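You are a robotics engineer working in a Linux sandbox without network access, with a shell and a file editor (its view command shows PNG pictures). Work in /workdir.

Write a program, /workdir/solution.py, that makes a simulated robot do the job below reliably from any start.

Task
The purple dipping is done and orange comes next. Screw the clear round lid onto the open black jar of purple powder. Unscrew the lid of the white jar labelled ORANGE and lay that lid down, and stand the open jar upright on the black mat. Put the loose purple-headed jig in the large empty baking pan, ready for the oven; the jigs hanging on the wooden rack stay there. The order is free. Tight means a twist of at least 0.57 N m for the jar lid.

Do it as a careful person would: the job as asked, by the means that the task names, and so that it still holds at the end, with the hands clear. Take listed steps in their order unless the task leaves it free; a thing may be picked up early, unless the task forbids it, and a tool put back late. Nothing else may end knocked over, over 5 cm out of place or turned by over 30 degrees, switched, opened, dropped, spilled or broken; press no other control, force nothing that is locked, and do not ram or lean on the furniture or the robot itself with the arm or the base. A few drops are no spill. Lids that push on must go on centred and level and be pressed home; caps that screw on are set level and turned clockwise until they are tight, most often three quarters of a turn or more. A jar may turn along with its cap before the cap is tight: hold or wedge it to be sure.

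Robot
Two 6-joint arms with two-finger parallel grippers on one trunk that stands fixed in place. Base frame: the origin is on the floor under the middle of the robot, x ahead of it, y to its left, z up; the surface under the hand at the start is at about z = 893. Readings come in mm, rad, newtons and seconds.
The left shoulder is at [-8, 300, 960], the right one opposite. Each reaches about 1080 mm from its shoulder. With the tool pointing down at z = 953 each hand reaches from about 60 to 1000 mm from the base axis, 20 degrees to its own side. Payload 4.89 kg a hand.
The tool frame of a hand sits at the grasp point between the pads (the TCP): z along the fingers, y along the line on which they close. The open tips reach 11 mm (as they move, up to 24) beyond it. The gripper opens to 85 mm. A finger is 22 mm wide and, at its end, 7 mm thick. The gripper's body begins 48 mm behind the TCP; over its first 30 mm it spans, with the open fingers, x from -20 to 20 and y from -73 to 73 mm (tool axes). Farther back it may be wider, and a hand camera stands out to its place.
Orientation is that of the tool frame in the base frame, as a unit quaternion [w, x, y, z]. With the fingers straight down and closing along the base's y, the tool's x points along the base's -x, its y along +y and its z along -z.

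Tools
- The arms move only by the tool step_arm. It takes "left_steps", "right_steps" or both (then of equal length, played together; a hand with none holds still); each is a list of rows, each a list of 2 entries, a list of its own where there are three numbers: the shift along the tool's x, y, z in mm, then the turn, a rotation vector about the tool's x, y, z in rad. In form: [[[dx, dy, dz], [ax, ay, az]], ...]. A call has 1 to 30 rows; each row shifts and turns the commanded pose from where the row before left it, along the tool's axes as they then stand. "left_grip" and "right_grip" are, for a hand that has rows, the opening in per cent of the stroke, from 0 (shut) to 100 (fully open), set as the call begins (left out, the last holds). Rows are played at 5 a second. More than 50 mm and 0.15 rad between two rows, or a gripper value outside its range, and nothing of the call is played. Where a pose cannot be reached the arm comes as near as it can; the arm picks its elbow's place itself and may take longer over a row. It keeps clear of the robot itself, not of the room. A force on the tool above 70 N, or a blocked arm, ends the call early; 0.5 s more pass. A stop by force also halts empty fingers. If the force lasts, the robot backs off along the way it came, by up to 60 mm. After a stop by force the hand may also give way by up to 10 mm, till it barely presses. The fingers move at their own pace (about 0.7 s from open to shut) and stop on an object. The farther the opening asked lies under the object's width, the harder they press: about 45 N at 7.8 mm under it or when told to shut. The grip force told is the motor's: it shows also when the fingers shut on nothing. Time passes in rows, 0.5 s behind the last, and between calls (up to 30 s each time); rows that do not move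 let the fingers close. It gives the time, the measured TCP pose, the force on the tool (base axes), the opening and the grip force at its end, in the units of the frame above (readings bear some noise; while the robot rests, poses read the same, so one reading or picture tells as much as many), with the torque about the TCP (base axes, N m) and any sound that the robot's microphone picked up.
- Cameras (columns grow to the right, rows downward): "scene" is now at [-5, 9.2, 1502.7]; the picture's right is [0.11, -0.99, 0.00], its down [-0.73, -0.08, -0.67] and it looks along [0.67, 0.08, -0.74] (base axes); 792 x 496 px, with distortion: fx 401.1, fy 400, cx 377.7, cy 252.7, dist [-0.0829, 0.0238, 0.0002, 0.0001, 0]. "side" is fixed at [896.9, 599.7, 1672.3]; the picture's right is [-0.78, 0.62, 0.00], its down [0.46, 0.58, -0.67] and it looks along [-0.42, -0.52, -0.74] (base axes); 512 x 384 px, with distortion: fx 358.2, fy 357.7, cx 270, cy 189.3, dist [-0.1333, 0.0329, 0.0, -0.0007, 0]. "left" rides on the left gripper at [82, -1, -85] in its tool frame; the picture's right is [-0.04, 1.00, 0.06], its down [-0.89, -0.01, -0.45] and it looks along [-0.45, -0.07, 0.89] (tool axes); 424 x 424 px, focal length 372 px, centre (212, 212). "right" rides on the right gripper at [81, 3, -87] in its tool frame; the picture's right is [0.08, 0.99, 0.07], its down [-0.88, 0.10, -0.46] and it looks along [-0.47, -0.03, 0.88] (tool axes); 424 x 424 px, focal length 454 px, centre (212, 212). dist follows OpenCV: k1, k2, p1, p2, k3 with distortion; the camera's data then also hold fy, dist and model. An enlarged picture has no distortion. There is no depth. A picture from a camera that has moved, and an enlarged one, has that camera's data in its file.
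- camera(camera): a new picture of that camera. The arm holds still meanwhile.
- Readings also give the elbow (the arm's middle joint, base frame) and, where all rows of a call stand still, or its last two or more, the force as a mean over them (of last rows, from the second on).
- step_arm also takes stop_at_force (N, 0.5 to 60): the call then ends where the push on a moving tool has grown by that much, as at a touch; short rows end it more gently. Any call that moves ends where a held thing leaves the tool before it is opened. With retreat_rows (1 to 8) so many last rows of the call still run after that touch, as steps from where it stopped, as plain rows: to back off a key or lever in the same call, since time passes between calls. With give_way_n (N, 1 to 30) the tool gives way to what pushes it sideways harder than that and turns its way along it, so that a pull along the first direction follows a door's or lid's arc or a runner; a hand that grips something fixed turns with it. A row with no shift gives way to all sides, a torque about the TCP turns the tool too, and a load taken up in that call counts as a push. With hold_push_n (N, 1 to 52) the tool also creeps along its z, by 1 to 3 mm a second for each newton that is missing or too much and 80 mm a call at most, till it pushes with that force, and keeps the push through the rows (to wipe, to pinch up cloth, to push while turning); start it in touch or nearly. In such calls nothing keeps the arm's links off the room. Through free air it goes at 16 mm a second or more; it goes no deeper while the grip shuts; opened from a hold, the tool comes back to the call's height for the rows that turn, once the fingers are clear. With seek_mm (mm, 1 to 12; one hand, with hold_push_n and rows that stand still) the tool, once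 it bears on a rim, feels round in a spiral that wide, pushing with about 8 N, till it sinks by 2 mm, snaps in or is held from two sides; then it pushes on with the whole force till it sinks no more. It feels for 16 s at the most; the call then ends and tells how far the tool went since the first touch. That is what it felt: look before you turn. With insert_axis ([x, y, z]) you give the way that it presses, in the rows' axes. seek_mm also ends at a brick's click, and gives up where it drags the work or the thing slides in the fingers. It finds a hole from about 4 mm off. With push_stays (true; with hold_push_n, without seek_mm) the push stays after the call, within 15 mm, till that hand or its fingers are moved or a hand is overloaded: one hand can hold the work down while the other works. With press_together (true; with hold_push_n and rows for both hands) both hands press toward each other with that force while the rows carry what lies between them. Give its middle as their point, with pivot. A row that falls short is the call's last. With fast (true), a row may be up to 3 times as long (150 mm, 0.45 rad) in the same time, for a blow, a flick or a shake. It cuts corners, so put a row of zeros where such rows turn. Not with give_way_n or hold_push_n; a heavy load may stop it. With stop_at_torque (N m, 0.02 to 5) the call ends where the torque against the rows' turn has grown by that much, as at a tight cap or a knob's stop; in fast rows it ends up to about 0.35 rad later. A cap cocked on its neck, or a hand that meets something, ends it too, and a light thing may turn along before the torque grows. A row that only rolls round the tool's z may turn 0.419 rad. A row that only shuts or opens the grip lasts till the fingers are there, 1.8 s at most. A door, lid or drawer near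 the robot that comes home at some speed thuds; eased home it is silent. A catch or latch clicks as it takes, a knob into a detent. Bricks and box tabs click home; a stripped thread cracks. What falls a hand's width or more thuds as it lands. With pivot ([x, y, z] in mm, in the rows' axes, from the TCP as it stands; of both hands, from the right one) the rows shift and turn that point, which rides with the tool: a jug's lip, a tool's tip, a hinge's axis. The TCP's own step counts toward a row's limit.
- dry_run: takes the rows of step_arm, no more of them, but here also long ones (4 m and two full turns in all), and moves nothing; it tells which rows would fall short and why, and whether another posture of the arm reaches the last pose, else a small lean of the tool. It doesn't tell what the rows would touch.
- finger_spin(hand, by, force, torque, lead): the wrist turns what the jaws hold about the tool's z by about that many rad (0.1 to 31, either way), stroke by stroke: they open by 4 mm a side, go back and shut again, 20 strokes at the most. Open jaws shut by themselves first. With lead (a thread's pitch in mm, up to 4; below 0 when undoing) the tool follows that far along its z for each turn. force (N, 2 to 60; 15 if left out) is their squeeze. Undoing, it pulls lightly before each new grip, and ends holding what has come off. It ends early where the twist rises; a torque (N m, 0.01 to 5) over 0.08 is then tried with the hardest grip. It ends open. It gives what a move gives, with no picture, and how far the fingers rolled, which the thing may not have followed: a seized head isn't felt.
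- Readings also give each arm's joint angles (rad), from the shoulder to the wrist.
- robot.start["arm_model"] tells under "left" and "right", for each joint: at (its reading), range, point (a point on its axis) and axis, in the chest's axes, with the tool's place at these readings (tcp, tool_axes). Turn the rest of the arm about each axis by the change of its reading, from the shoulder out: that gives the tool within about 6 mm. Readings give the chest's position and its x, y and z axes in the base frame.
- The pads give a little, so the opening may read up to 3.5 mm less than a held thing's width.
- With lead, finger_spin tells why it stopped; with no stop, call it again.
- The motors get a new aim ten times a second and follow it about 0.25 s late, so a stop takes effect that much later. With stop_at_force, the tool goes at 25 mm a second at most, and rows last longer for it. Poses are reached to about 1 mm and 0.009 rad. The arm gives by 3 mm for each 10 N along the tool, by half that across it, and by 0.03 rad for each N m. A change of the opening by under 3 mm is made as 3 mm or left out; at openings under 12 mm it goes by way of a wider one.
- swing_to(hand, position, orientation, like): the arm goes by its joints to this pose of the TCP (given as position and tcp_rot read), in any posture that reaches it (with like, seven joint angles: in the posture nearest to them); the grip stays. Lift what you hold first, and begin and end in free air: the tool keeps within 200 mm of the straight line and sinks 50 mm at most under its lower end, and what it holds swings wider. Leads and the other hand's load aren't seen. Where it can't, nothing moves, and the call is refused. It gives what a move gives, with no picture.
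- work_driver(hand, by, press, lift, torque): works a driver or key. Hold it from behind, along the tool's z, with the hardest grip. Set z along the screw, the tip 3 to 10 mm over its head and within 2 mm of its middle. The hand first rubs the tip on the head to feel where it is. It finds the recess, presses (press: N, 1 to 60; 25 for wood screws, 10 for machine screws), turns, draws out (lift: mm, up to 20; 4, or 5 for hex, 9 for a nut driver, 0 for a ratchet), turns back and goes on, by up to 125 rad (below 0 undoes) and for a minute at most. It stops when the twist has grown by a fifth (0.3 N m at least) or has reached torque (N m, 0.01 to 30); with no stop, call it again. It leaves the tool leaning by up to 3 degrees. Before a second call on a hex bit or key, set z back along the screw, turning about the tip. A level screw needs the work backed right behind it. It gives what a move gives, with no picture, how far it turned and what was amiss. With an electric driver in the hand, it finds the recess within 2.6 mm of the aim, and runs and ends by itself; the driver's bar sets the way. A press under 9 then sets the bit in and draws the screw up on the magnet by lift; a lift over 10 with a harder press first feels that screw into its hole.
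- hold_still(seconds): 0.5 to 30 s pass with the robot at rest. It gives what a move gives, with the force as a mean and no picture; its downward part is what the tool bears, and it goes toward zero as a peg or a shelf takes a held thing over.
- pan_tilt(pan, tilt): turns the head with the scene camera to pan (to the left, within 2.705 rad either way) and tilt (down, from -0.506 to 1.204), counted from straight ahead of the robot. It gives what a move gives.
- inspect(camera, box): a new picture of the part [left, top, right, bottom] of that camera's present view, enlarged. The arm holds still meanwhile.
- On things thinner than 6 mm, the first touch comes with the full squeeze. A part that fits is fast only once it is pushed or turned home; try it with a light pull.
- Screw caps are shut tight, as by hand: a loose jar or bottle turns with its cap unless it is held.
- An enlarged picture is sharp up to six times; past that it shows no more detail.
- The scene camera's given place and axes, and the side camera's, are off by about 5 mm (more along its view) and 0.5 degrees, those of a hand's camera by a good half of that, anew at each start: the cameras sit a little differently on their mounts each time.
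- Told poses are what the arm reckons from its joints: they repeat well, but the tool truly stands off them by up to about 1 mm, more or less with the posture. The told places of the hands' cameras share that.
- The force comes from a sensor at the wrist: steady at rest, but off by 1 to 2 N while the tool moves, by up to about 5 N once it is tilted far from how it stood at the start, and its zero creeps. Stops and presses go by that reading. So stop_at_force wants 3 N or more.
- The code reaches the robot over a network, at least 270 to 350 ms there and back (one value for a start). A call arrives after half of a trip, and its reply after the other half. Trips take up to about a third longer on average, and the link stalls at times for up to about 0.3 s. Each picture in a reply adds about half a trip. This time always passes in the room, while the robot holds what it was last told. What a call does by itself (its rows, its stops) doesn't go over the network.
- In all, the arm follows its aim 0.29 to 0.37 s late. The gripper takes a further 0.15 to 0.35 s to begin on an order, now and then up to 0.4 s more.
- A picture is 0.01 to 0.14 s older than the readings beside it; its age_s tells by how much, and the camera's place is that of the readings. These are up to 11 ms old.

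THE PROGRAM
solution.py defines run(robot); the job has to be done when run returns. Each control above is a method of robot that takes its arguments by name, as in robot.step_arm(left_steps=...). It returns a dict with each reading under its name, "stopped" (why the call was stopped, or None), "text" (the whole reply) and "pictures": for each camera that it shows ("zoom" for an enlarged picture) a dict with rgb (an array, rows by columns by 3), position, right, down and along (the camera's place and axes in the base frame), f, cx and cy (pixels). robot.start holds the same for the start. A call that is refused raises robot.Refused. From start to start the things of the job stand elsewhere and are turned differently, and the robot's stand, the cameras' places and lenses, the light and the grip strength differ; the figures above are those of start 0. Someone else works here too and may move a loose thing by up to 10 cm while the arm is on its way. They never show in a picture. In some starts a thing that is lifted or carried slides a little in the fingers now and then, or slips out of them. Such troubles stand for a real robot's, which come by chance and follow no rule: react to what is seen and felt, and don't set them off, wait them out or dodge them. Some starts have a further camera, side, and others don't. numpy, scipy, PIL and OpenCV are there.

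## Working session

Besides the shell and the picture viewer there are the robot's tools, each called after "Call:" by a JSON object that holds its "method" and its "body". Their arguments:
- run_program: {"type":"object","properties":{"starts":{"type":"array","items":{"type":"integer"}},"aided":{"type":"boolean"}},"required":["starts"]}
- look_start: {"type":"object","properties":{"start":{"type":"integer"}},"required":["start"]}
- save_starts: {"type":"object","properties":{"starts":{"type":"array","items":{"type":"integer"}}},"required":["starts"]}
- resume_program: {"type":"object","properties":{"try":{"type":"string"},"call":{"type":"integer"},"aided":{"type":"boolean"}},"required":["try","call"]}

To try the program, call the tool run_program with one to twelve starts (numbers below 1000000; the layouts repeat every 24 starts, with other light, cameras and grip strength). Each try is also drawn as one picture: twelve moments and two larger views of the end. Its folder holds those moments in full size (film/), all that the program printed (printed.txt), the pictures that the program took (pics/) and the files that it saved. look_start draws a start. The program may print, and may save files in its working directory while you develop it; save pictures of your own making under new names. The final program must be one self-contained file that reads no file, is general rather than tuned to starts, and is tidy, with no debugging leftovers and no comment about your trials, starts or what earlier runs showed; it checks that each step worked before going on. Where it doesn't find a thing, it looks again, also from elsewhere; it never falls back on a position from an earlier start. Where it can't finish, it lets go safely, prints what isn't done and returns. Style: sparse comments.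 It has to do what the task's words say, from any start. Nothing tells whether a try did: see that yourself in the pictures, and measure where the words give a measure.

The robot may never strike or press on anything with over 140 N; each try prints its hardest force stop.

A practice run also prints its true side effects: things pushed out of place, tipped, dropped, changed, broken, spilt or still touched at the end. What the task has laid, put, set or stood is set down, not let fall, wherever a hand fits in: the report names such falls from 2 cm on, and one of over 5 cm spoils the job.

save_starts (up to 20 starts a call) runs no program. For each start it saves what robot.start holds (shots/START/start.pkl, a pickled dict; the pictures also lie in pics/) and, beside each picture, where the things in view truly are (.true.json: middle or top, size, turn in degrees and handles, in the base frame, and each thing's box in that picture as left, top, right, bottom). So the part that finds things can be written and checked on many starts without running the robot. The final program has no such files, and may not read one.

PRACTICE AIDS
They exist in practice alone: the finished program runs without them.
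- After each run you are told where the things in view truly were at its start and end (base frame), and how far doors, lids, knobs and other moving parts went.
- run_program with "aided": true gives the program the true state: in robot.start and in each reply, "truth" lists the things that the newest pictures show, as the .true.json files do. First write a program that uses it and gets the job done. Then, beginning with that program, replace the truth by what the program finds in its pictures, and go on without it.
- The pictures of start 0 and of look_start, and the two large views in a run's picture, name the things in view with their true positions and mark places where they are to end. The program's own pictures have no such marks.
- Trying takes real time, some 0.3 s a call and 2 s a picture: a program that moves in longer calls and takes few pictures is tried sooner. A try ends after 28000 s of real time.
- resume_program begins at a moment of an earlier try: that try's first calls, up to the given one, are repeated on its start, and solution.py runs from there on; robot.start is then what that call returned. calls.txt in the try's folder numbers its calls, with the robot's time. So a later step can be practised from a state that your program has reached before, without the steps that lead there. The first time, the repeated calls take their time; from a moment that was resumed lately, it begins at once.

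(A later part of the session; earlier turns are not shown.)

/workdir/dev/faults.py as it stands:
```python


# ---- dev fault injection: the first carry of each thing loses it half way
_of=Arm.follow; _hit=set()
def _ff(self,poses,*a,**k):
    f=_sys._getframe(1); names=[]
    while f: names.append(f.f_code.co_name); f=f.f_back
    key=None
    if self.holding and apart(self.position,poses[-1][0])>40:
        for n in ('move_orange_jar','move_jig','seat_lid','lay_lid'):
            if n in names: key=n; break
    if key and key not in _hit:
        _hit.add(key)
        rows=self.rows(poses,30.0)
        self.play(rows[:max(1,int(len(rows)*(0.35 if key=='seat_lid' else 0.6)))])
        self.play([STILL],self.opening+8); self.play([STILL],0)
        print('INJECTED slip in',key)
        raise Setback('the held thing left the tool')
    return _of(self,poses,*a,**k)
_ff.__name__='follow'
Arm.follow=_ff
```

```bash
cd /workdir && ls runs | tail -14; ls runs/023_start517 runs/023_start517/pics runs/023_start517/film; cat runs/023_start517/printed.txt; cat runs/023_start15006/printed.txt; cat dev/trace.py; cat dev/mont.py; cat build.sh
```

```text
022_start356
022_start48013
023_start1244
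023_start15006
023_start2326
023_start27009
023_start3770
023_start39012
023_start4900
023_start51015
023_start517
023_start63017
023_start75021
023_start87023
runs/023_start517:
calls.txt
film
film.png
pics
printed.txt
solution.py

runs/023_start517/film:
00_0s.png
01_33s.png
02_74s.png
03_128s.png
04_180s.png
05_264s.png
06_374s.png
07_516s.png
08_673s.png
09_834s.png
10_976s.png
11_1092s.png

runs/023_start517/pics:
000_left.json
000_left.png
000_right.json
000_right.png
000_scene.json
000_scene.png
000_side.json
000_side.png
001_scene.json
001_scene.png
002_left.json
002_left.png
003_right.json
003_right.png
008_scene.json
008_scene.png
009_zoom.json
009_zoom.png
021_zoom.json
021_zoom.png
023_zoom.json
023_zoom.png
024_zoom.json
024_zoom.png
028_right.json
028_right.png
031_right.json
031_right.png
034_right.json
034_right.png
037_right.json
037_right.png
039_right.json
039_right.png
048_right.json
048_right.png
107_zoom.json
107_zoom.png
108_zoom.json
108_zoom.png
110_zoom.json
110_zoom.png
111_zoom.json
111_zoom.png
113_right.json
113_right.png
117_zoom.json
117_zoom.png
118_zoom.json
118_zoom.png
119_zoom.json
119_zoom.png
120_zoom.json
120_zoom.png
123_right.json
123_right.png
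125_zoom.json
125_zoom.png
127_left.json
127_left.png
130_left.json
130_left.png
132_left.json
132_left.png
134_left.json
134_left.png
137_left.json
137_left.png
139_zoom.json
139_zoom.png
140_zoom.json
140_zoom.png
141_zoom.json
141_zoom.png
142_zoom.json
142_zoom.png
146_right.json
146_right.png
149_zoom.json
149_zoom.png
151_right.json
151_right.png
154_right.json
154_right.png
156_right.json
156_right.png
158_right.json
158_right.png
160_right.json
160_right.png
163_right.json
163_right.png
170_right.json
170_right.png
246_zoom.json
246_zoom.png
247_zoom.json
247_zoom.png
248_zoom.json
248_zoom.png
249_zoom.json
249_zoom.png
251_right.json
251_right.png
254_zoom.json
254_zoom.png
257_right.json
257_right.png
259_right.json
259_right.png
261_right.json
261_right.png
263_right.json
263_right.png
265_right.json
265_right.png
268_right.json
268_right.png
275_right.json
275_right.png
346_right.json
346_right.png
348_zoom.json
348_zoom.png
349_zoom.json
349_zoom.png
350_zoom.json
350_zoom.png
352_zoom.json
352_zoom.png
354_right.json
354_right.png
356_zoom.json
356_zoom.png
359_right.json
359_right.png
361_right.json
361_right.png
363_right.json
363_right.png
365_right.json
365_right.png
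368_right.json
368_right.png
370_right.json
370_right.png
377_right.json
377_right.png
447_right.json
447_right.png
449_zoom.json
449_zoom.png
450_zoom.json
450_zoom.png
451_zoom.json
451_zoom.png
453_right.json
453_right.png
461_right.json
461_right.png
471_right.json
471_right.png
478_right.json
478_right.png
530_right.json
530_right.png
535_right.json
535_right.png
538_zoom.json
538_zoom.png
539_zoom.json
539_zoom.png
540_zoom.json
540_zoom.png
543_right.json
543_right.png
545_right.json
545_right.png
559_zoom.json
559_zoom.png
560_zoom.json
560_zoom.png
561_zoom.json
561_zoom.png
563_left.json
563_left.png
565_left.json
565_left.png
572_zoom.json
572_zoom.png
579_zoom.json
579_zoom.png
580_zoom.json
580_zoom.png
Setback in shut_purple_jar: the right hand closed to 33 mm
Setback in shut_purple_jar: a thing is not where it was seen
Setback in shut_purple_jar: a thing is not where it was seen
Setback in shut_purple_jar: the thing did not come to rest on the bench
Setback in shut_purple_jar: the lid did not go over the neck
Setback in shut_purple_jar: the lid did not go over the neck
Not done: screwing the clear lid onto the purple jar.
Done: unscrewing the orange jar's lid and laying it down.
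Done: standing the open orange jar on the mat.
Done: putting the jig in the baking pan.
Setback in shut_purple_jar: stopped in row 9 (right hand): the force on the tool changed by as much as was asked; the commanded pose now lies on the row's line, as far along as the tool got
Setback in shut_purple_jar: the purple jar is not in sight
Setback in shut_purple_jar: the purple jar is not in sight
Setback in shut_purple_jar: the purple jar is not in sight
Setback in shut_purple_jar: the purple jar is not in sight
Setback in shut_purple_jar: the purple jar is not in sight
Not done: screwing the clear lid onto the purple jar.
Setback in open_orange_jar: stopped in row 2 (left hand): the force on the tool changed by as much as was asked; the commanded pose now lies on the row's line, as far along as the tool got
Setback in open_orange_jar: there is no room to hold the jar
Setback in open_orange_jar: stopped in row 3 (left hand): the force on the tool changed by as much as was asked; the commanded pose now lies on the row's line, as far along as the tool got
Done: unscrewing the orange jar's lid and laying it down.
Done: standing the open orange jar on the mat.
Done: putting the jig in the baking pan.


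# ---- dev tracing
import sys as _sys, pickle as _pickle
import builtins as _b, re as _re
_log=open('trace.txt','w')
def print(*a):
    t=' '.join(str(x) for x in a); _log.write(_re.sub(r'  +',' ',t).replace('[ ','[')+'\n'); _log.flush()
    if t[0] not in ' *D': _b.print(t[:200])
np.set_printoptions(precision=1, suppress=True, linewidth=200)
def _who():
    f=_sys._getframe(2); n=[]
    while f and f.f_code.co_name not in('attempt','run'):
        if f.f_code.co_name not in('follow','_w','_play'): n.append(f.f_code.co_name)
        f=f.f_back
    return '<'.join(n[:3])
_op=Arm.play
def _play(self,rows,opening=None,**o):
    r=_op(self,rows,opening,**o)
    print('  %6.1f %s %-38s'%(self.readings['time'],self.side[0],_who()),self.position,'az %.0f'%(self.azimuth/DEG),'gap %.1f/%.0f'%(self.opening,self.reading('finger_force')),'F',self.reading('ft_force'),'Tz %.2f'%self.reading('torque')[2],'STOP' if r else '')
    for l in self.readings['text'].split('\n'):
        if l and not l.startswith(('left_','right_','time','chest','head','left joints','right joints','hardest','stops so')) and 'as much as was asked' not in l: print('   >>',l)
    return r
Arm.play=_play
def _short(v):
    if isinstance(v,dict): return 'pic'
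    if isinstance(v,(tuple,list)): return ' '.join(_short(x) for x in v)
    if isinstance(v,Disc): return 'Disc%s r%.1f s%.2f'%(v.centre,v.radius,v.score)
    if isinstance(v,Jig): return 'Jig%s %.0f s%.2f'%(v.centre,v.hook/DEG,v.score)
    if isinstance(v,Rect): return 'Rect%s %s %.0f s%.2f'%(v.centre,2*v.half,v.angle/DEG,v.score)
    if isinstance(v,float): return '%.2f'%v
    return str(v)
def _wrap(c,n):
    o=getattr(c,n)
    def _w(self,*a,**k):
        r=o(self,*a,**k)
        if n!='plan_hold' or 'hold' in _who().split('<'): print('*',n,a[0] if a and isinstance(a[0],str) else '',_short(r),_short((self.z,self.mat)) if n=='survey' else '')
        return r
    _w.__name__=n; setattr(c,n,_w)
for _n in ('survey','locate','sight','measure','feel','plan_hold','pick_up'): _wrap(Job,_n)
_fp=find_pans
def find_pans(*a):
    r=_fp(*a); print('* pans',_short(r)); return r
class _Spy:
    def __init__(s,r): s.r=r; s.pics=[]
    def __getattr__(s,n):
        f=getattr(s.r,n)
        if n not in('camera','inspect'): return f
        def g(**k):
            r=f(**k)
            for name,p in r['pictures'].items(): s.pics.append((name,_who(),{k:v for k,v in p.items()}))
            return r
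        return g
_run=run
def run(robot):
    s=_Spy(robot)
    try: _run(s)
    finally: _pickle.dump(s.pics,open('pics.pkl','wb'))
_pw=Job.plan_way
def _plan_way(self,arm,goal):
    w=_pw(self,arm,goal); P=self.mat_plan; pad=150
    im=cv2.copyMakeBorder(np.clip(P.rgb[...,::-1],0,255).astype(np.uint8),10,10,pad,pad,0)
    def px(p):
        i=(np.asarray(p)-P.centre)@P.axes/P.cell+P.middle; return int(i[1])+pad,int(i[0])+10
    for j in self.jars.values(): cv2.circle(im,px(j.centre),int(j.radius),(255,0,0),1)
    if w is not None:
        for a,b in zip(w,w[1:]): cv2.line(im,px(a),px(b),(0,255,0),2)
    cv2.circle(im,px(goal),6,(0,0,255),2)
    _plan_way.n+=1; cv2.imwrite('way%d.png'%_plan_way.n,np.ascontiguousarray(im[::-1,::-1])); return w
_plan_way.n=0; Job.plan_way=_plan_way
import sys, cv2, numpy as np
def mont(files, out, cols, scale=1.0, labels=None):
    ims=[cv2.imread(f) if isinstance(f,str) else f for f in files]
    h=max(i.shape[0] for i in ims); w=max(i.shape[1] for i in ims)
    rows=(len(ims)+cols-1)//cols
    M=np.zeros((rows*h,cols*w,3),np.uint8)
    for k,i in enumerate(ims):
        i=i.copy()
        lab=labels[k] if labels else (files[k].replace('/pics','')[-28:] if isinstance(files[k],str) else str(k))
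        cv2.putText(i,lab,(4,14),0,0.45,(0,255,255),1)
        M[k//cols*h:k//cols*h+i.shape[0],k%cols*w:k%cols*w+i.shape[1]]=i
    if scale!=1: M=cv2.resize(M,None,fx=scale,fy=scale,interpolation=cv2.INTER_AREA if scale<1 else cv2.INTER_CUBIC)
    cv2.imwrite(out,M)
if __name__=='__main__':
    mont(sys.argv[4:],sys.argv[1],int(sys.argv[2]),float(sys.argv[3]))
#!/bin/bash
cd /workdir; cat src/[0-9]*.py > solution.py
[ -n "$1" ] && cat dev/trace.py >> solution.py
[ "$1" = faults ] && cat dev/faults.py >> solution.py
python3 -c "import solution"; rm -f trace.txt
```

```bash
cd /workdir && head -c 3000 runs/023_start15006/calls.txt; wc -l runs/023_start15006/calls.txt runs/023_start517/calls.txt
```

```text
1 0.2 s camera
2 0.7 s camera
3 1.2 s camera
4 7.0 s step_arm
5 10.0 s step_arm
6 11.5 s pan_tilt
7 11.9 s camera
8 17.4 s inspect
9 21.6 s step_arm
10 22.9 s step_arm
11 27.1 s step_arm
12 34.2 s step_arm
13 35.7 s step_arm
14 39.1 s step_arm
15 40.5 s step_arm
16 45.9 s inspect
17 46.5 s inspect
18 47.6 s inspect
19 52.0 s step_arm
20 52.4 s camera
21 58.2 s step_arm
22 58.6 s camera
23 64.4 s step_arm
24 64.8 s camera
25 70.6 s step_arm
26 71.0 s camera
27 73.0 s step_arm
28 74.3 s step_arm
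29 78.5 s step_arm
30 79.6 s step_arm
31 80.8 s step_arm
32 84.8 s step_arm
33 85.2 s camera
34 89.6 s step_arm
35 91.8 s step_arm
36 94.2 s step_arm
37 95.6 s step_arm
38 98.0 s step_arm
39 99.8 s step_arm
40 101.7 s step_arm
41 103.1 s step_arm
42 107.9 s step_arm
43 109.4 s step_arm
44 111.4 s step_arm
45 114.0 s step_arm
46 115.2 s step_arm
47 117.0 s step_arm
48 118.7 s step_arm
49 120.1 s step_arm
50 123.7 s step_arm
51 124.0 s inspect
52 130.2 s inspect
53 131.3 s inspect
54 132.4 s inspect
55 133.5 s inspect
56 137.6 s step_arm
57 138.9 s step_arm
58 139.3 s camera
59 141.7 s step_arm
60 142.1 s camera
61 146.3 s step_arm
62 148.8 s step_arm
63 149.2 s camera
64 151.5 s step_arm
65 151.9 s camera
66 155.6 s step_arm
67 157.2 s step_arm
68 157.6 s camera
69 159.8 s step_arm
70 160.2 s camera
71 162.9 s step_arm
72 164.3 s step_arm
73 164.7 s inspect
74 170.6 s inspect
75 171.7 s inspect
76 172.8 s inspect
77 173.8 s inspect
78 178.6 s step_arm
79 180.8 s step_arm
80 181.2 s camera
81 183.4 s step_arm
82 183.8 s camera
83 187.8 s step_arm
84 190.3 s step_arm
85 190.7 s camera
86 192.9 s step_arm
87 193.3 s camera
88 196.8 s step_arm
89 198.2 s step_arm
90 199.7 s step_arm
91 200.1 s camera
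92 203.2 s step_arm
93 203.6 s camera
94 207.1 s step_arm
95 207.5 s inspect
96 212.8 s inspect
97 213.9 s inspect
98 214.9 s inspect
99 215.9 s inspect
100 220.6 s step_arm
101 222.8 s step_arm
102 223.2 s camera
103 225.5 s step_arm
104 225.8 s camera
105 230.0 s step_arm
106 231.4 s step_arm
107 233.9 s step_arm
108 234.3 s camera
109 236.6 s step_arm
110 237.0 s camera
111 240.4 s step_arm
112 242.0 s step_arm
113 242.3 s camera
114 245.5 s step_arm
115 245.9 s camera
116 249.4 s step_arm
117 249.8 s inspect
118 255.1 s inspect
119 256.1 s inspect
120 257.1 s inspect
121 258.1 s inspect
122 262.0 s step_arm
123 262.3 s camera
124 264.6 s step_arm
125 264.9 s camera
126 269.0 s step_arm
127 270.4 s step_arm
128 273.7 s step_arm
129 274.0 s camera
130 277.1 s step_arm
131 277.4 s camera
132 280.9 s step_arm
133 282.4 s step_arm
134 282.8 s camera
135 285.9 s step_arm
136 286.2 s camera
137 288.9 s step_arm
138 289.2 s inspect
139 294.6 s inspect
140 295.6 s inspect
141 296.7 s inspect
142 297.8 s inspect
143 301.8 s step_arm
144 302.2 s camera
145 304.4 s step_arm
146 304.8 s camera
147 309.7 s step_arm
148 312.1 s step_arm
149 312.4 s camera
150 314.9 s step_arm
151 315.3 s camera
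152 318.7 s step_arm
153 320.3 s step_arm
154 320.7 s camera
155 322.9 s step_arm
1  399 runs/023_start15006/calls.txt
  524 runs/023_start517/calls.txt
  923 total
```

```bash
cd /workdir && ./build.sh dev && python3 dev/mont.py view/a.png 4 0.9 runs/023_start517/pics/{028,031,034,037,039,048,113,123}_right.png runs/023_start517/pics/{151,154,160,170}_right.png
```

```text
(no output)
```

Call:
{"method": "run_program", "body": {"starts": [517,15006]}}

```text
start 517: the program ran to its end; ended at 517 s after 232 calls; force stops 0; side effects: none; picture: runs/024_start517/film.png
truly, at the start (base frame, mm): powder paint jar middle [609.0, -56.0, 922.0], turned 45.0 degrees; powder paint jar middle [719.0, -268.0, 920.0], turned 176.0 degrees; black bench mat top [677.0, 14.0, 891.0], turned -174.0 degrees; freshly painted jig middle [789.0, -197.0, 893.0], turned -173.0 degrees; baking pan middle [572.0, 394.0, 896.0], turned 99.0 degrees; tweezers leg middle [602.0, -175.0, 896.0], turned to -0.0 degrees (shut 0.0, open 4.0); long tweezers middle [610.0, -166.0, 895.0], turned 10.0 degrees; jar lid middle [719.0, -268.0, 949.0], turned 176.0 degrees; jar lid middle [569.0, 60.0, 896.0], turned -174.0 degrees; spare masking pin middle [638.0, -148.0, 892.0], turned -90.0 degrees; spare masking pin middle [624.0, -112.0, 892.0], turned -87.0 degrees; spare masking pin middle [594.0, -14.0, 892.0], turned -66.0 degrees; ball jig middle [668.0, 39.0, 894.0], turned -130.0 degrees; bench mat middle [677.0, 12.0, 889.0], turned -173.0 degrees; ball jig middle [699.0, 45.0, 894.0], turned -168.0 degrees; left oven door middle [852.0, -422.0, 1059.0], turned to 0.0 degrees (shut 0.0, open 105.0)
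truly, at the end (base frame, mm): powder paint jar middle [609.0, -57.0, 922.0], turned 46.0 degrees; powder paint jar middle [627.0, 143.0, 922.0], turned 175.0 degrees; black bench mat top [677.0, 13.0, 891.0], turned -174.0 degrees; freshly painted jig middle [553.0, 361.0, 896.0], turned -178.0 degrees; baking pan middle [572.0, 394.0, 896.0], turned 99.0 degrees; fan switch middle [427.0, 665.0, 798.0], turned to -0.0 degrees (shut 0.0, open 50.0); locking forceps middle [590.0, 646.0, 890.0], turned -126.0 degrees; forceps handle middle [616.0, 646.0, 890.0], turned to -0.0 degrees (shut 0.0, open 30.0)
truly, parts that move: tweezers leg turns from 0 (shut) to 4 (open) degrees: -0 at the start, -0 to -0 on the way, -0 at the end; left oven door turns from 0 (shut) to 105 (open) degrees: 0 at the start, 0 to 0 on the way, 0 at the end; fan switch turns from 0 (shut) to 50 (open) degrees: -0 at the start, -0 to -0 on the way, -0 at the end; flat parts box lid turns from 0 (shut) to 150 (open) degrees: -0 at the start, -0 to -0 on the way, -0 at the end; forceps handle turns from 0 (shut) to 30 (open) degrees: -0 at the start, -0 to -0 on the way, -0 at the end; foam-lined jig box lid turns from 0 (shut) to 150 (open) degrees: -0 at the start, -0 to -0 on the way, -0 at the end
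The purple jar is shut with 1.06 N m.

start 15006: the program ran to its end; ended at 494 s after 209 calls; force stops 0; side effects: none; picture: runs/024_start15006/film.png
truly, at the start (base frame, mm): powder paint jar middle [598.0, 161.0, 786.0], turned 92.0 degrees; powder paint jar middle [698.0, -222.0, 784.0], turned -167.0 degrees; black bench mat top [652.0, 37.0, 756.0], turned -174.0 degrees; freshly painted jig middle [759.0, -167.0, 758.0], turned -173.0 degrees; baking pan middle [538.0, 401.0, 760.0], turned -83.0 degrees; jar lid middle [698.0, -222.0, 812.0], turned -167.0 degrees; tweezers leg middle [580.0, -144.0, 760.0], turned to -0.0 degrees (shut 0.0, open 4.0); long tweezers middle [588.0, -135.0, 759.0], turned 10.0 degrees; jar lid middle [548.0, 81.0, 760.0], turned -174.0 degrees; spare masking pin middle [614.0, -118.0, 757.0], turned -90.0 degrees; foam-lined jig box lid middle [725.0, 90.0, 775.0], turned to -0.0 degrees (shut 0.0, open 150.0); hard foam pad middle [725.0, 94.0, 764.0], turned -173.0 degrees; foam-lined jig box middle [723.0, 111.0, 763.0], turned -173.0 degrees; ball jig middle [643.0, 61.0, 758.0], turned -130.0 degrees; spare masking pin middle [601.0, -84.0, 757.0], turned -88.0 degrees; ball jig middle [673.0, 66.0, 758.0], turned -168.0 degrees
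truly, at the end (base frame, mm): powder paint jar middle [598.0, 161.0, 786.0], turned 92.0 degrees; powder paint jar middle [554.0, -50.0, 786.0], turned -167.0 degrees; black bench mat top [652.0, 37.0, 756.0], turned -174.0 degrees; freshly painted jig middle [528.0, 401.0, 760.0], turned -180.0 degrees; baking pan middle [538.0, 401.0, 760.0], turned -83.0 degrees; forceps handle middle [552.0, 613.0, 755.0], turned to -0.0 degrees (shut 0.0, open 30.0); locking forceps middle [536.0, 632.0, 755.0], turned -176.0 degrees; extinguisher strap middle [520.0, -774.0, 972.0], turned to 0.0 degrees (shut 0.0, open 110.0); jig with eyes middle [708.0, -578.0, 1047.0], turned 157.0 degrees; jig with eyes middle [689.0, -625.0, 1047.0], turned 157.0 degrees; fan switch middle [414.0, 660.0, 676.0], turned to -0.0 degrees (shut 0.0, open 50.0); wooden jig rack middle [692.0, -604.0, 967.0], turned -113.0 degrees; jig with eyes middle [750.0, -478.0, 1047.0], turned 157.0 degrees; fire extinguisher middle [504.0, -811.0, 965.0], turned -174.0 degrees
truly, parts that move: tweezers leg turns from 0 (shut) to 4 (open) degrees: -0 at the start, -0 to -0 on the way, -0 at the end; foam-lined jig box lid turns from 0 (shut) to 150 (open) degrees: -0 at the start, -0 to -0 on the way, -0 at the end; left oven door turns from 0 (shut) to 105 (open) degrees: 0 at the start, 0 to 0 on the way, 0 at the end; flat parts box lid turns from 0 (shut) to 150 (open) degrees: -0 at the start, -0 to -0 on the way, -0 at the end; forceps handle turns from 0 (shut) to 30 (open) degrees: -0 at the start, -0 to -0 on the way, -0 at the end; extinguisher strap turns from 0 (shut) to 110 (open) degrees: 0 at the start, 0 to 0 on the way, 0 at the end; fan switch turns from 0 (shut) to 50 (open) degrees: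 -0 at the start, -0 to -0 on the way, -0 at the end
The purple jar is shut with 0.95 N m.
```

View /workdir/view/a.png

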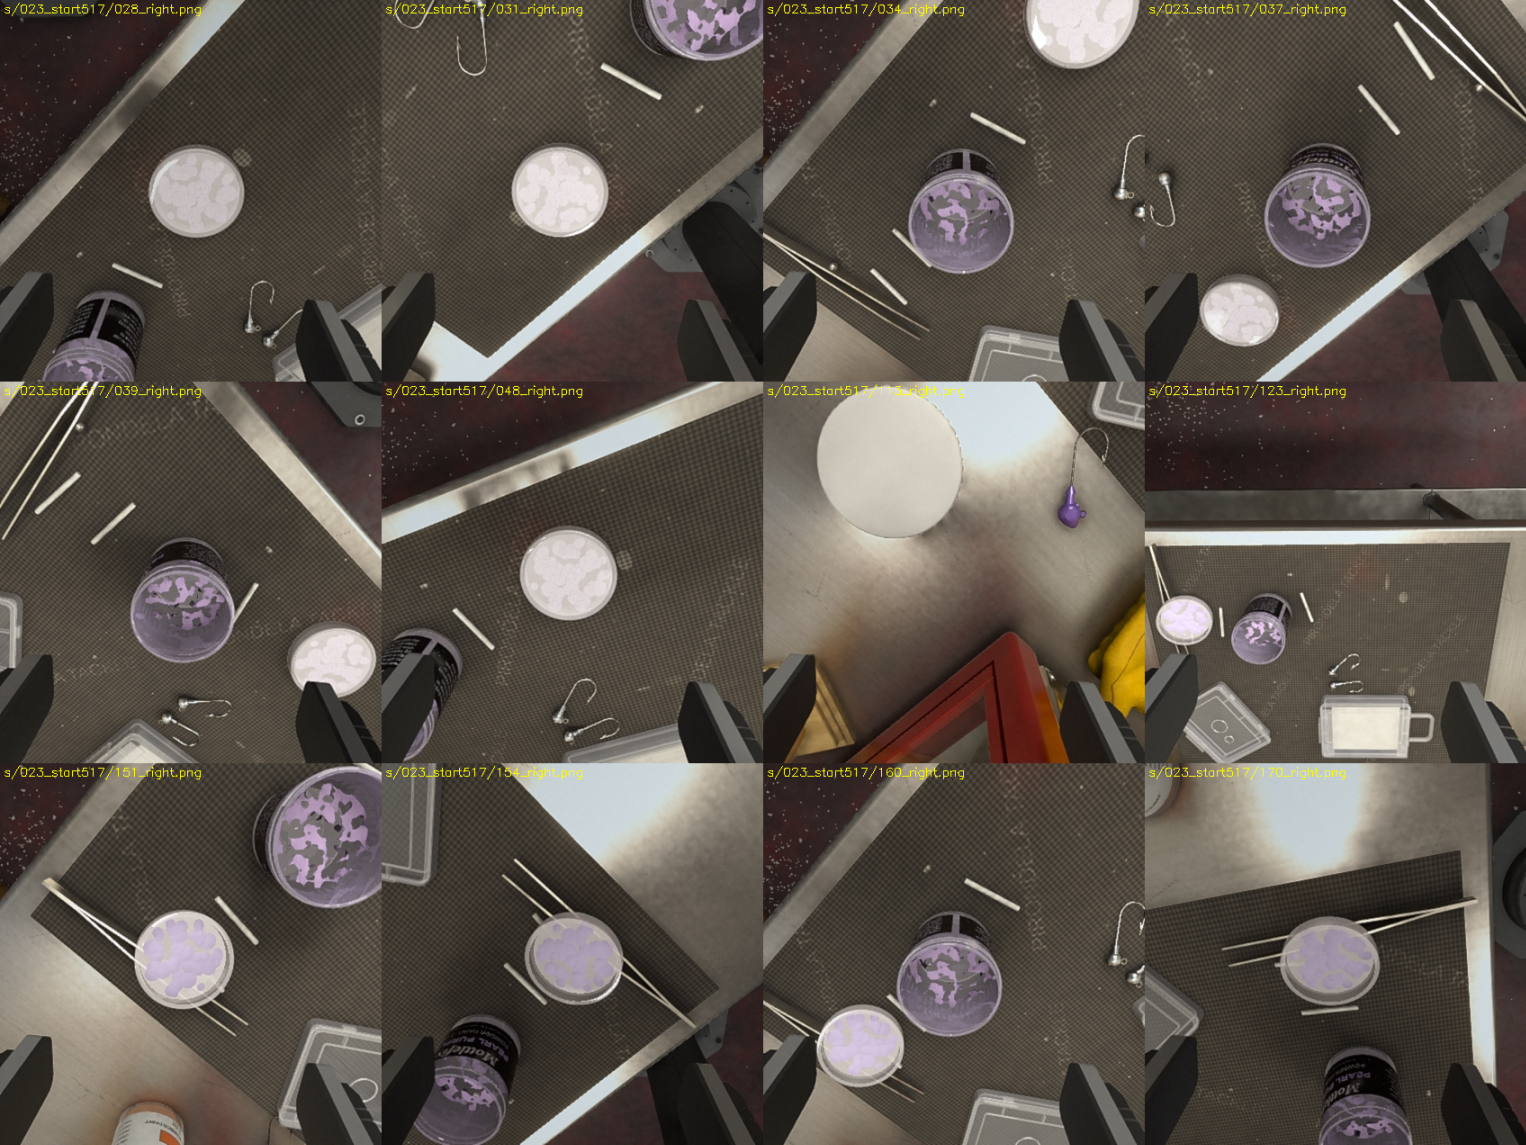

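```bash
cd /workdir && ls runs/023_start15006/pics | grep png | head -30 | tr '\n' ' '; sed -n 36,92p runs/023_start517/calls.txt | tr '\n' ';'; echo; grep -n -m70 "" runs/024_start517/trace.txt | sed -n 8,70p | cut -c1-170; echo; grep -m62 "" runs/024_start15006/trace.txt | sed -n 8,62p | cut -c1-170
```

```text
000_left.png 000_right.png 000_scene.png 000_side.png 001_scene.png 002_left.png 003_right.png 008_scene.png 009_zoom.png 021_zoom.png 023_zoom.png 024_zoom.png 027_right.png 030_right.png 033_right.png 036_right.png 045_right.png 068_zoom.png 069_zoom.png 071_zoom.png 072_zoom.png 073_zoom.png 077_right.png 079_right.png 083_right.png 085_right.png 089_left.png 091_left.png 095_zoom.png 096_zoom.png 36 90.0 s camera;37 94.3 s step_arm;38 96.4 s step_arm;39 98.6 s step_arm;40 99.9 s step_arm;41 102.2 s step_arm;42 103.8 s step_arm;43 106.1 s step_arm;44 107.4 s step_arm;45 110.8 s step_arm;46 112.5 s step_arm;47 114.5 s step_arm;48 116.2 s step_arm;49 118.2 s step_arm;50 119.9 s step_arm;51 121.9 s step_arm;52 123.6 s step_arm;53 125.6 s step_arm;54 127.5 s step_arm;55 129.5 s step_arm;56 131.4 s step_arm;57 133.3 s step_arm;58 135.0 s step_arm;59 137.0 s step_arm;60 138.9 s step_arm;61 140.8 s step_arm;62 142.5 s step_arm;63 145.2 s step_arm;64 146.7 s step_arm;65 150.2 s step_arm;66 151.2 s step_arm;67 155.6 s step_arm;68 159.2 s step_arm;69 161.5 s step_arm;70 162.6 s step_arm;71 164.2 s step_arm;72 167.9 s step_arm;73 169.8 s step_arm;74 171.2 s step_arm;75 173.4 s step_arm;76 174.5 s step_arm;77 175.7 s step_arm;78 179.6 s step_arm;79 181.2 s step_arm;80 183.1 s step_arm;81 184.4 s step_arm;82 188.1 s step_arm;83 188.4 s inspect;84 193.8 s inspect;85 194.8 s inspect;86 195.7 s inspect;87 200.5 s step_arm;88 200.8 s camera;89 205.2 s step_arm;90 207.2 s step_arm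;91 207.5 s inspect;92 212.8 s inspect;
8: 39.1 r park<survey [332.6 -431.9 1168.1] az 180 gap 84.6/0 F [0.1 0.3 -0.3] Tz 0.01 
9:* survey None 889.70 Rect[670.8 8. 889.7] [325.1 413. ] 7 s0.71
10:* locate clear lid Disc[564.2 56.1 900.7] r29.2 s0.98 pic 
11:* locate purple jar Disc[604.5 -59.6 955.7] r26.0 s0.76 pic 
12: 50.9 r travel<sight<measure [565. 54.4 1014.7] az 135 gap 84.6/0 F [0.1 0.1 -0.5] Tz 0.00 
13:* sight Disc[569.6 56. 900.7] r29.7 s1.00 
14: 57.8 r travel<sight<measure [563.7 58. 1013.4] az 315 gap 84.6/0 F [-0.5 0. -0.4] Tz 0.02 
15:* sight Disc[567.8 63.6 900.7] r29.7 s1.00 
16:* measure Disc[568.7 59.8 900.7] r29.7 s0.00 
17: 63.8 r travel<sight<measure [603.6 -60.3 1025.1] az 135 gap 84.6/0 F [-0.5 0.2 -0.2] Tz -0.01 
18:* sight Disc[608.5 -55.6 955.7] r25.7 s0.78 
19: 69.8 r travel<sight<measure [603.9 -60.3 1025.6] az 315 gap 84.6/0 F [-0.4 0.1 -0.1] Tz 0.00 
20:* sight Disc[610. -56.8 955.7] r26.0 s1.00 
21: 73.6 r travel<sight<measure [605. -59.7 1025.8] az 225 gap 84.6/0 F [0. -0.2 0.3] Tz 0.02 
22:* sight Disc[608.8 -56.6 955.7] r25.9 s0.94 
23:* measure Disc[609.5 -56.1 955.7] r26.0 s0.00 
24: 76.0 r feel<shut_purple_jar [609.1 -55.7 999.4] az 225 gap 42.9/0 F [0. -0.2 -0.1] Tz 0.00 
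25: 77.3 r touch<feel<shut_purple_jar [610.1 -55.7 992.3] az 225 gap 42.9/0 F [-0.3 -0.4 0.2] Tz 0.00 
26: 81.0 r touch<feel<shut_purple_jar [610.1 -55.5 976.2] az 225 gap 43.3/0 F [0.1 0. 0.6] Tz 0.01 STOP
27: 82.0 r feel<shut_purple_jar [610. -56.7 983.5] az 225 gap 42.9/0 F [-0.1 -0.5 -0.3] Tz 0.00 
28:* feel Disc[609.5 -56.1 953.8] r26.0 s0.00 
29: 83.1 r rise<travel<sight [609.8 -56.6 1014.9] az 225 gap 42.9/0 F [0.2 -0.4 -0.6] Tz 0.02 
30: 85.8 r travel<sight<pick_lid [568.5 60.9 1015.5] az 160 gap 85.0/0 F [-0.4 -0.6 -0.6] Tz 0.02 
31:* sight Disc[568.7 60.1 900.7] r29.7 s1.00 
32: 90.4 r pick_up<pick_lid<shut_purple_jar [568. 59.2 936.8] az 160 gap 73.3/0 F [-0.3 -0.2 0.5] Tz 0.01 
33: 92.3 r touch<pick_up<pick_lid [568.4 59.4 912.3] az 160 gap 73.3/0 F [-0.1 0. 0.3] Tz 0.02 
34: 94.7 r touch<pick_up<pick_lid [568.4 59.4 905.5] az 160 gap 73.3/0 F [-0.1 -0.1 0.5] Tz 0.00 STOP
35: 96.0 r pick_up<pick_lid<shut_purple_jar [568.7 60.5 910.7] az 160 gap 73.3/0 F [-0.4 0. -0.4] Tz 0.00 
36: 98.3 r grip<take<pick_up [568.7 60.5 910.7] az 160 gap 58.9/41 F [0.1 0.3 2.3] Tz 0.01 
37:* pick_up 21.00 
38: 99.9 r seat_lid<shut_purple_jar [569.2 59.8 988.8] az 160 gap 58.9/41 F [-0.4 0. -0.5] Tz 0.02 
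39: 102.2 r seat_lid<shut_purple_jar [610. -56. 988.9] az 160 gap 58.9/41 F [-0.2 0.1 -0.1] Tz 0.00 
40: 103.5 r seat_lid<shut_purple_jar [609.8 -55.9 988.4] az 160 gap 58.9/40 F [0.1 0.3 0.2] Tz 0.01 
41: 108.1 r touch<seat_lid<shut_purple_jar [609.2 -55.9 962.9] az 160 gap 58.9/40 F [-0.3 0.3 0.3] Tz 0.00 STOP
42: 109.6 r grip<screw_on<shut_purple_jar [609.2 -55.9 962.9] az 160 gap 71.8/0 F [-0.1 0.3 0. ] Tz 0.00 
43: 113.1 r screw_on<shut_purple_jar [609.6 -55.9 963.1] az 258 gap 71.8/0 F [-0.1 -0.2 0. ] Tz -0.01 
44: 114.4 r screw_on<shut_purple_jar [609.5 -56.2 968.5] az 258 gap 71.8/0 F [-0.1 -0.3 -0.4] Tz 0.00 
45:* plan_hold 16.22 4.50 
46: 118.7 l hold<screw_on<shut_purple_jar [623.2 14.3 948.2] az 258 gap 85.0/0 F [3. -0.8 -1.6] Tz -0.50 
47: 122.6 l hold<screw_on<shut_purple_jar [611.8 -48.5 918.4] az 258 gap 85.0/0 F [3.5 -0.1 -1.2] Tz -0.54 
48: 124.8 l grip<take<hold [611.9 -48.4 918.6] az 258 gap 51.9/41 F [3.9 0. -1.2] Tz -0.56 
49: 125.9 r grip<regrip<screw_on [609.3 -56.5 968.6] az 258 gap 71.8/0 F [-0.5 -0.3 -0.1] Tz 0.01 
50: 127.6 r regrip<screw_on<shut_purple_jar [609.2 -56.4 968.6] az 286 gap 71.8/0 F [-0.2 -0.3 -0.3] Tz 0.02 
51: 129.6 r grip<take<regrip [609.6 -56.1 969.3] az 286 gap 58.9/41 F [2.5 0.4 0. ] Tz 0.01 
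52: 135.5 r screw_on<shut_purple_jar [610. -56.2 968.8] az 230 gap 58.9/42 F [3.3 0.4 1.5] Tz 0.01 
53: 137.0 r grip<regrip<screw_on [609. -56.5 967.6] az 230 gap 72.2/0 F [-0.2 -0.4 0.1] Tz 0.00 
54: 139.3 r regrip<screw_on<shut_purple_jar [609. -56.4 967.3] az 286 gap 72.2/0 F [-0.1 -0.2 0.2] Tz 0.00 
55: 140.3 r settle<regrip<screw_on [609. -55.5 969.7] az 286 gap 72.2/0 F [-0.2 -0.2 0. ] Tz 0.02 
56: 142.6 r grip<take<regrip [609.5 -55.3 970.1] az 286 gap 59.3/42 F [0.7 -0.2 2.6] Tz 0.01 
57: 148.5 r screw_on<shut_purple_jar [610.8 -55.6 969.7] az 230 gap 59.3/41 F [5.5 0.5 1.7] Tz 0.03 
58: 151.0 r grip<regrip<screw_on [611.3 -55.5 969.7] az 230 gap 71.8/0 F [-0.1 -0.3 -0.4] Tz 0.01 
59: 153.3 r regrip<screw_on<shut_purple_jar [609.3 -55.3 968.5] az 286 gap 71.8/0 F [-0.2 -0.3 -0.2] Tz 0.00 
60: 155.6 r grip<take<regrip [609.8 -55.3 968.8] az 286 gap 59.3/41 F [0.5 0. 2.6] Tz -0.01 
61: 161.4 r screw_on<shut_purple_jar [610.9 -55.7 968.4] az 230 gap 59.3/42 F [3.3 0.5 2.1] Tz 0.02 
62: 163.3 r grip<regrip<screw_on [611.2 -55.7 968.4] az 230 gap 71.4/0 F [-0.3 -0.3 0.1] Tz 0.00 
63: 165.6 r regrip<screw_on<shut_purple_jar [609. -55.8 966.9] az 286 gap 71.4/0 F [-0.1 0.1 -0.1] Tz 0.00 
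64: 166.9 r regrip<screw_on<shut_purple_jar [609.1 -55.8 966.9] az 286 gap 71.4/0 F [0. 0.2 0.1] Tz 0.01 
65: 168.2 r settle<regrip<screw_on [609. -55.7 969.1] az 286 gap 71.4/0 F [0.1 0. 0. ] Tz 0.00 
66: 170.4 r grip<take<regrip [609.8 -55.4 969.5] az 286 gap 59.7/42 F [0.4 0.1 -0.5] Tz 0.01 
67: 176.3 r screw_on<shut_purple_jar [610.6 -55.7 969.1] az 230 gap 59.7/42 F [4.3 0.1 2. ] Tz 0.03 
68: 178.6 r grip<regrip<screw_on [610.8 -55.7 969.2] az 230 gap 71.8/0 F [-0.4 -0.1 -0.2] Tz 0.01 
69: 181.1 r regrip<screw_on<shut_purple_jar [609.6 -55.6 968. ] az 286 gap 71.8/0 F [0. -0.8 0.2] Tz 0.00 
70: 182.2 r settle<regrip<screw_on [608.5 -55.7 968.7] az 286 gap 71.8/0 F [0.3 -0.2 -0.3] Tz -0.01 

 40.5 r park<survey [329.4 -428.9 1034. ] az 180 gap 85.0/0 F [0.6 0.9 -0.5] Tz 0.01 
* survey None 754.70 Rect[649.4 31.3 754.7] [312.2 397.8] 6 s0.81
* locate clear lid Disc[545.4 78.1 765.7] r28.4 s0.99 pic 
* locate purple jar Disc[593.5 157.4 820.7] r26.0 s0.86 pic 
 52.8 r travel<sight<measure [546. 76.1 879.2] az 135 gap 85.0/0 F [0.9 0.2 -0.8] Tz 0.01 
* sight Disc[550.3 80.6 765.7] r29.1 s1.00 
 59.8 r travel<sight<measure [545.3 79.4 878.8] az 315 gap 85.0/0 F [1. -0.3 -0.5] Tz 0.02 
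* sight Disc[545.7 80.5 765.7] r29.0 s1.00 
* measure Disc[548. 80.6 765.7] r29.1 s0.00 
 66.0 r travel<sight<measure [593.5 157.9 891.1] az 135 gap 85.0/0 F [0.7 0.7 0.1] Tz 0.01 
* sight Disc[596.5 161.2 820.7] r25.4 s1.00 
 72.2 r travel<sight<measure [593.4 157.8 890.9] az 315 gap 85.0/0 F [1.6 -0.1 -0.9] Tz 0.01 
* sight Disc[598.4 159.6 820.7] r25.4 s1.00 
* measure Disc[597.5 160.4 820.7] r25.4 s0.00 
 74.5 r feel<shut_purple_jar [597.1 159.8 865. ] az 315 gap 42.5/0 F [1.3 0.8 -0.4] Tz 0.02 
 75.9 r touch<feel<shut_purple_jar [597.8 160.8 857. ] az 315 gap 42.5/0 F [1.2 0.6 -0.1] Tz 0.01 
 80.0 r touch<feel<shut_purple_jar [597.5 160.8 838.3] az 315 gap 42.5/0 F [1.2 0.9 0.7] Tz 0.01 STOP
 81.1 r feel<shut_purple_jar [597.7 160.6 846.4] az 315 gap 42.5/0 F [0.2 0.4 -0.2] Tz -0.02 
* feel Disc[597.5 160.4 815.8] r25.4 s0.00 
 82.3 r rise<travel<sight [597.1 160.2 878.7] az 315 gap 42.5/0 F [1.5 -0.4 -1.5] Tz 0.01 
 86.2 r travel<sight<pick_lid [547.7 81.1 880.6] az 200 gap 85.3/0 F [0.6 0.6 -0.5] Tz 0.01 
* sight Disc[547.9 80.6 765.7] r29.2 s1.00 
 91.1 r pick_up<pick_lid<shut_purple_jar [548.3 81.2 802.8] az 200 gap 72.4/0 F [1.4 0.2 -0.6] Tz 0.01 
 93.3 r touch<pick_up<pick_lid [547.7 80.2 777.8] az 200 gap 72.4/0 F [0.6 0.4 -0.5] Tz 0.00 
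 95.9 r touch<pick_up<pick_lid [548.2 80. 770.9] az 200 gap 72.4/0 F [1.6 -0.3 0.6] Tz -0.01 STOP
 97.2 r pick_up<pick_lid<shut_purple_jar [547.7 81.1 775.2] az 200 gap 72.4/0 F [1. 0.1 -0.6] Tz 0.02 
 99.6 r grip<take<pick_up [547.8 81.1 775.2] az 200 gap 57.2/34 F [1. -0.2 -0.6] Tz 0.00 
* pick_up 20.50 
 101.4 r seat_lid<shut_purple_jar [547.3 80.6 850.4] az 200 gap 57.2/34 F [1.1 0.6 -1.2] Tz -0.01 
 103.4 r seat_lid<shut_purple_jar [597.9 160.8 850.3] az 200 gap 57.2/35 F [0.4 0. -0.5] Tz 0.00 
 104.7 r seat_lid<shut_purple_jar [597.8 160.7 850.2] az 200 gap 57.2/34 F [0.2 -0.2 -0.5] Tz 0.00 
 108.7 r touch<seat_lid<shut_purple_jar [596.9 160.6 830.9] az 200 gap 57.2/34 F [1. 0. 0.5] Tz 0.01 STOP
 110.2 r grip<screw_on<shut_purple_jar [597. 160.6 830.9] az 200 gap 69.8/0 F [1.1 0.3 -0.2] Tz 0.02 
 113.2 r screw_on<shut_purple_jar [597.1 160.1 830.6] az 276 gap 69.8/0 F [0.9 0.9 -0.9] Tz 0.01 
 114.5 r screw_on<shut_purple_jar [597.4 160.4 831.9] az 276 gap 69.8/0 F [1. 0.5 -0.5] Tz 0.00 
* plan_hold 29.61 4.82 
 119.3 l hold<screw_on<shut_purple_jar [589.7 231. 813. ] az 276 gap 85.3/0 F [-2. 2.4 3.8] Tz 0.13 
 123.0 l hold<screw_on<shut_purple_jar [596.1 169.2 784.4] az 276 gap 85.3/0 F [-2.5 2.5 3.6] Tz 0.19 
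 125.4 l grip<take<hold [595.9 169.1 784.4] az 276 gap 49.7/35 F [-2.3 2.8 3.3] Tz 0.15 
 126.6 r grip<regrip<screw_on [597.1 160.3 831.8] az 276 gap 69.8/0 F [0.7 -0.4 -0.2] Tz 0.00 
 128.4 r regrip<screw_on<shut_purple_jar [597.2 160.2 831.7] az 304 gap 69.8/0 F [0.6 0. -0.4] Tz 0.01 
 130.8 r grip<take<regrip [597.2 160.3 832. ] az 304 gap 57.2/35 F [0.8 0.4 -0.1] Tz 0.01 
 136.7 r screw_on<shut_purple_jar [596.8 160.2 831.5] az 248 gap 57.2/35 F [1.7 -0.2 1.5] Tz 0.03 
 138.3 r grip<regrip<screw_on [596.5 160.3 830.5] az 248 gap 69.8/0 F [0.8 0.2 -0.9] Tz 0.02 
 140.8 r regrip<screw_on<shut_purple_jar [597.4 160.6 830.9] az 304 gap 69.8/0 F [1.2 -0.3 -0.5] Tz 0.01 
 143.0 r grip<take<regrip [597.2 160.5 831. ] az 304 gap 56.9/35 F [1.2 -0.1 -0.1] Tz 0.02 
 149.0 r screw_on<shut_purple_jar [596.9 160.4 830.5] az 248 gap 56.9/34 F [-1.5 0.4 1.9] Tz 0.00 
 151.0 r grip<regrip<screw_on [596.8 160.5 830.6] az 248 gap 70.9/0 F [0.7 0.7 -0.3] Tz -0.02 
 153.4 r regrip<screw_on<shut_purple_jar [596.9 160.3 829.7] az 304 gap 70.9/0 F [1.5 -0.1 -0.7] Tz 0.00 
 154.6 r settle<regrip<screw_on [596.9 161.6 830.8] az 304 gap 70.9/0 F [1. -0.4 -0.5] Tz 0.01 
 155.7 r settle<regrip<screw_on [596.9 160.3 831.8] az 304 gap 70.9/0 F [0.9 -0.6 -0.4] Tz 0.02 
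 157.9 r grip<take<regrip [597. 160.2 832.1] az 304 gap 56.9/34 F [0.8 0.2 2.6] Tz -0.01 
 163.8 r screw_on<shut_purple_jar [596.9 160.5 831.6] az 248 gap 56.9/35 F [-2. 0.3 3.2] Tz 0.00 
 165.4 r grip<regrip<screw_on [597. 160.3 830.6] az 248 gap 70.6/0 F [1.5 0.3 0.3] Tz 0.02 
 167.9 r regrip<screw_on<shut_purple_jar [597.4 159.9 830.8] az 304 gap 70.6/0 F [0.8 0.5 -0.2] Tz 0.00 
```

```bash
cd /workdir
python3 dev/mont.py view/a.png 3 0.8 runs/023_start15006/pics/{021_zoom,033_right,036_right,045_right,068_zoom,077_right}.png; ls runs/023_start15006/film
```

```text
00_0s.png
01_34s.png
02_71s.png
03_98s.png
04_146s.png
05_204s.png
06_286s.png
07_396s.png
08_549s.png
09_643s.png
10_754s.png
11_841s.png
```

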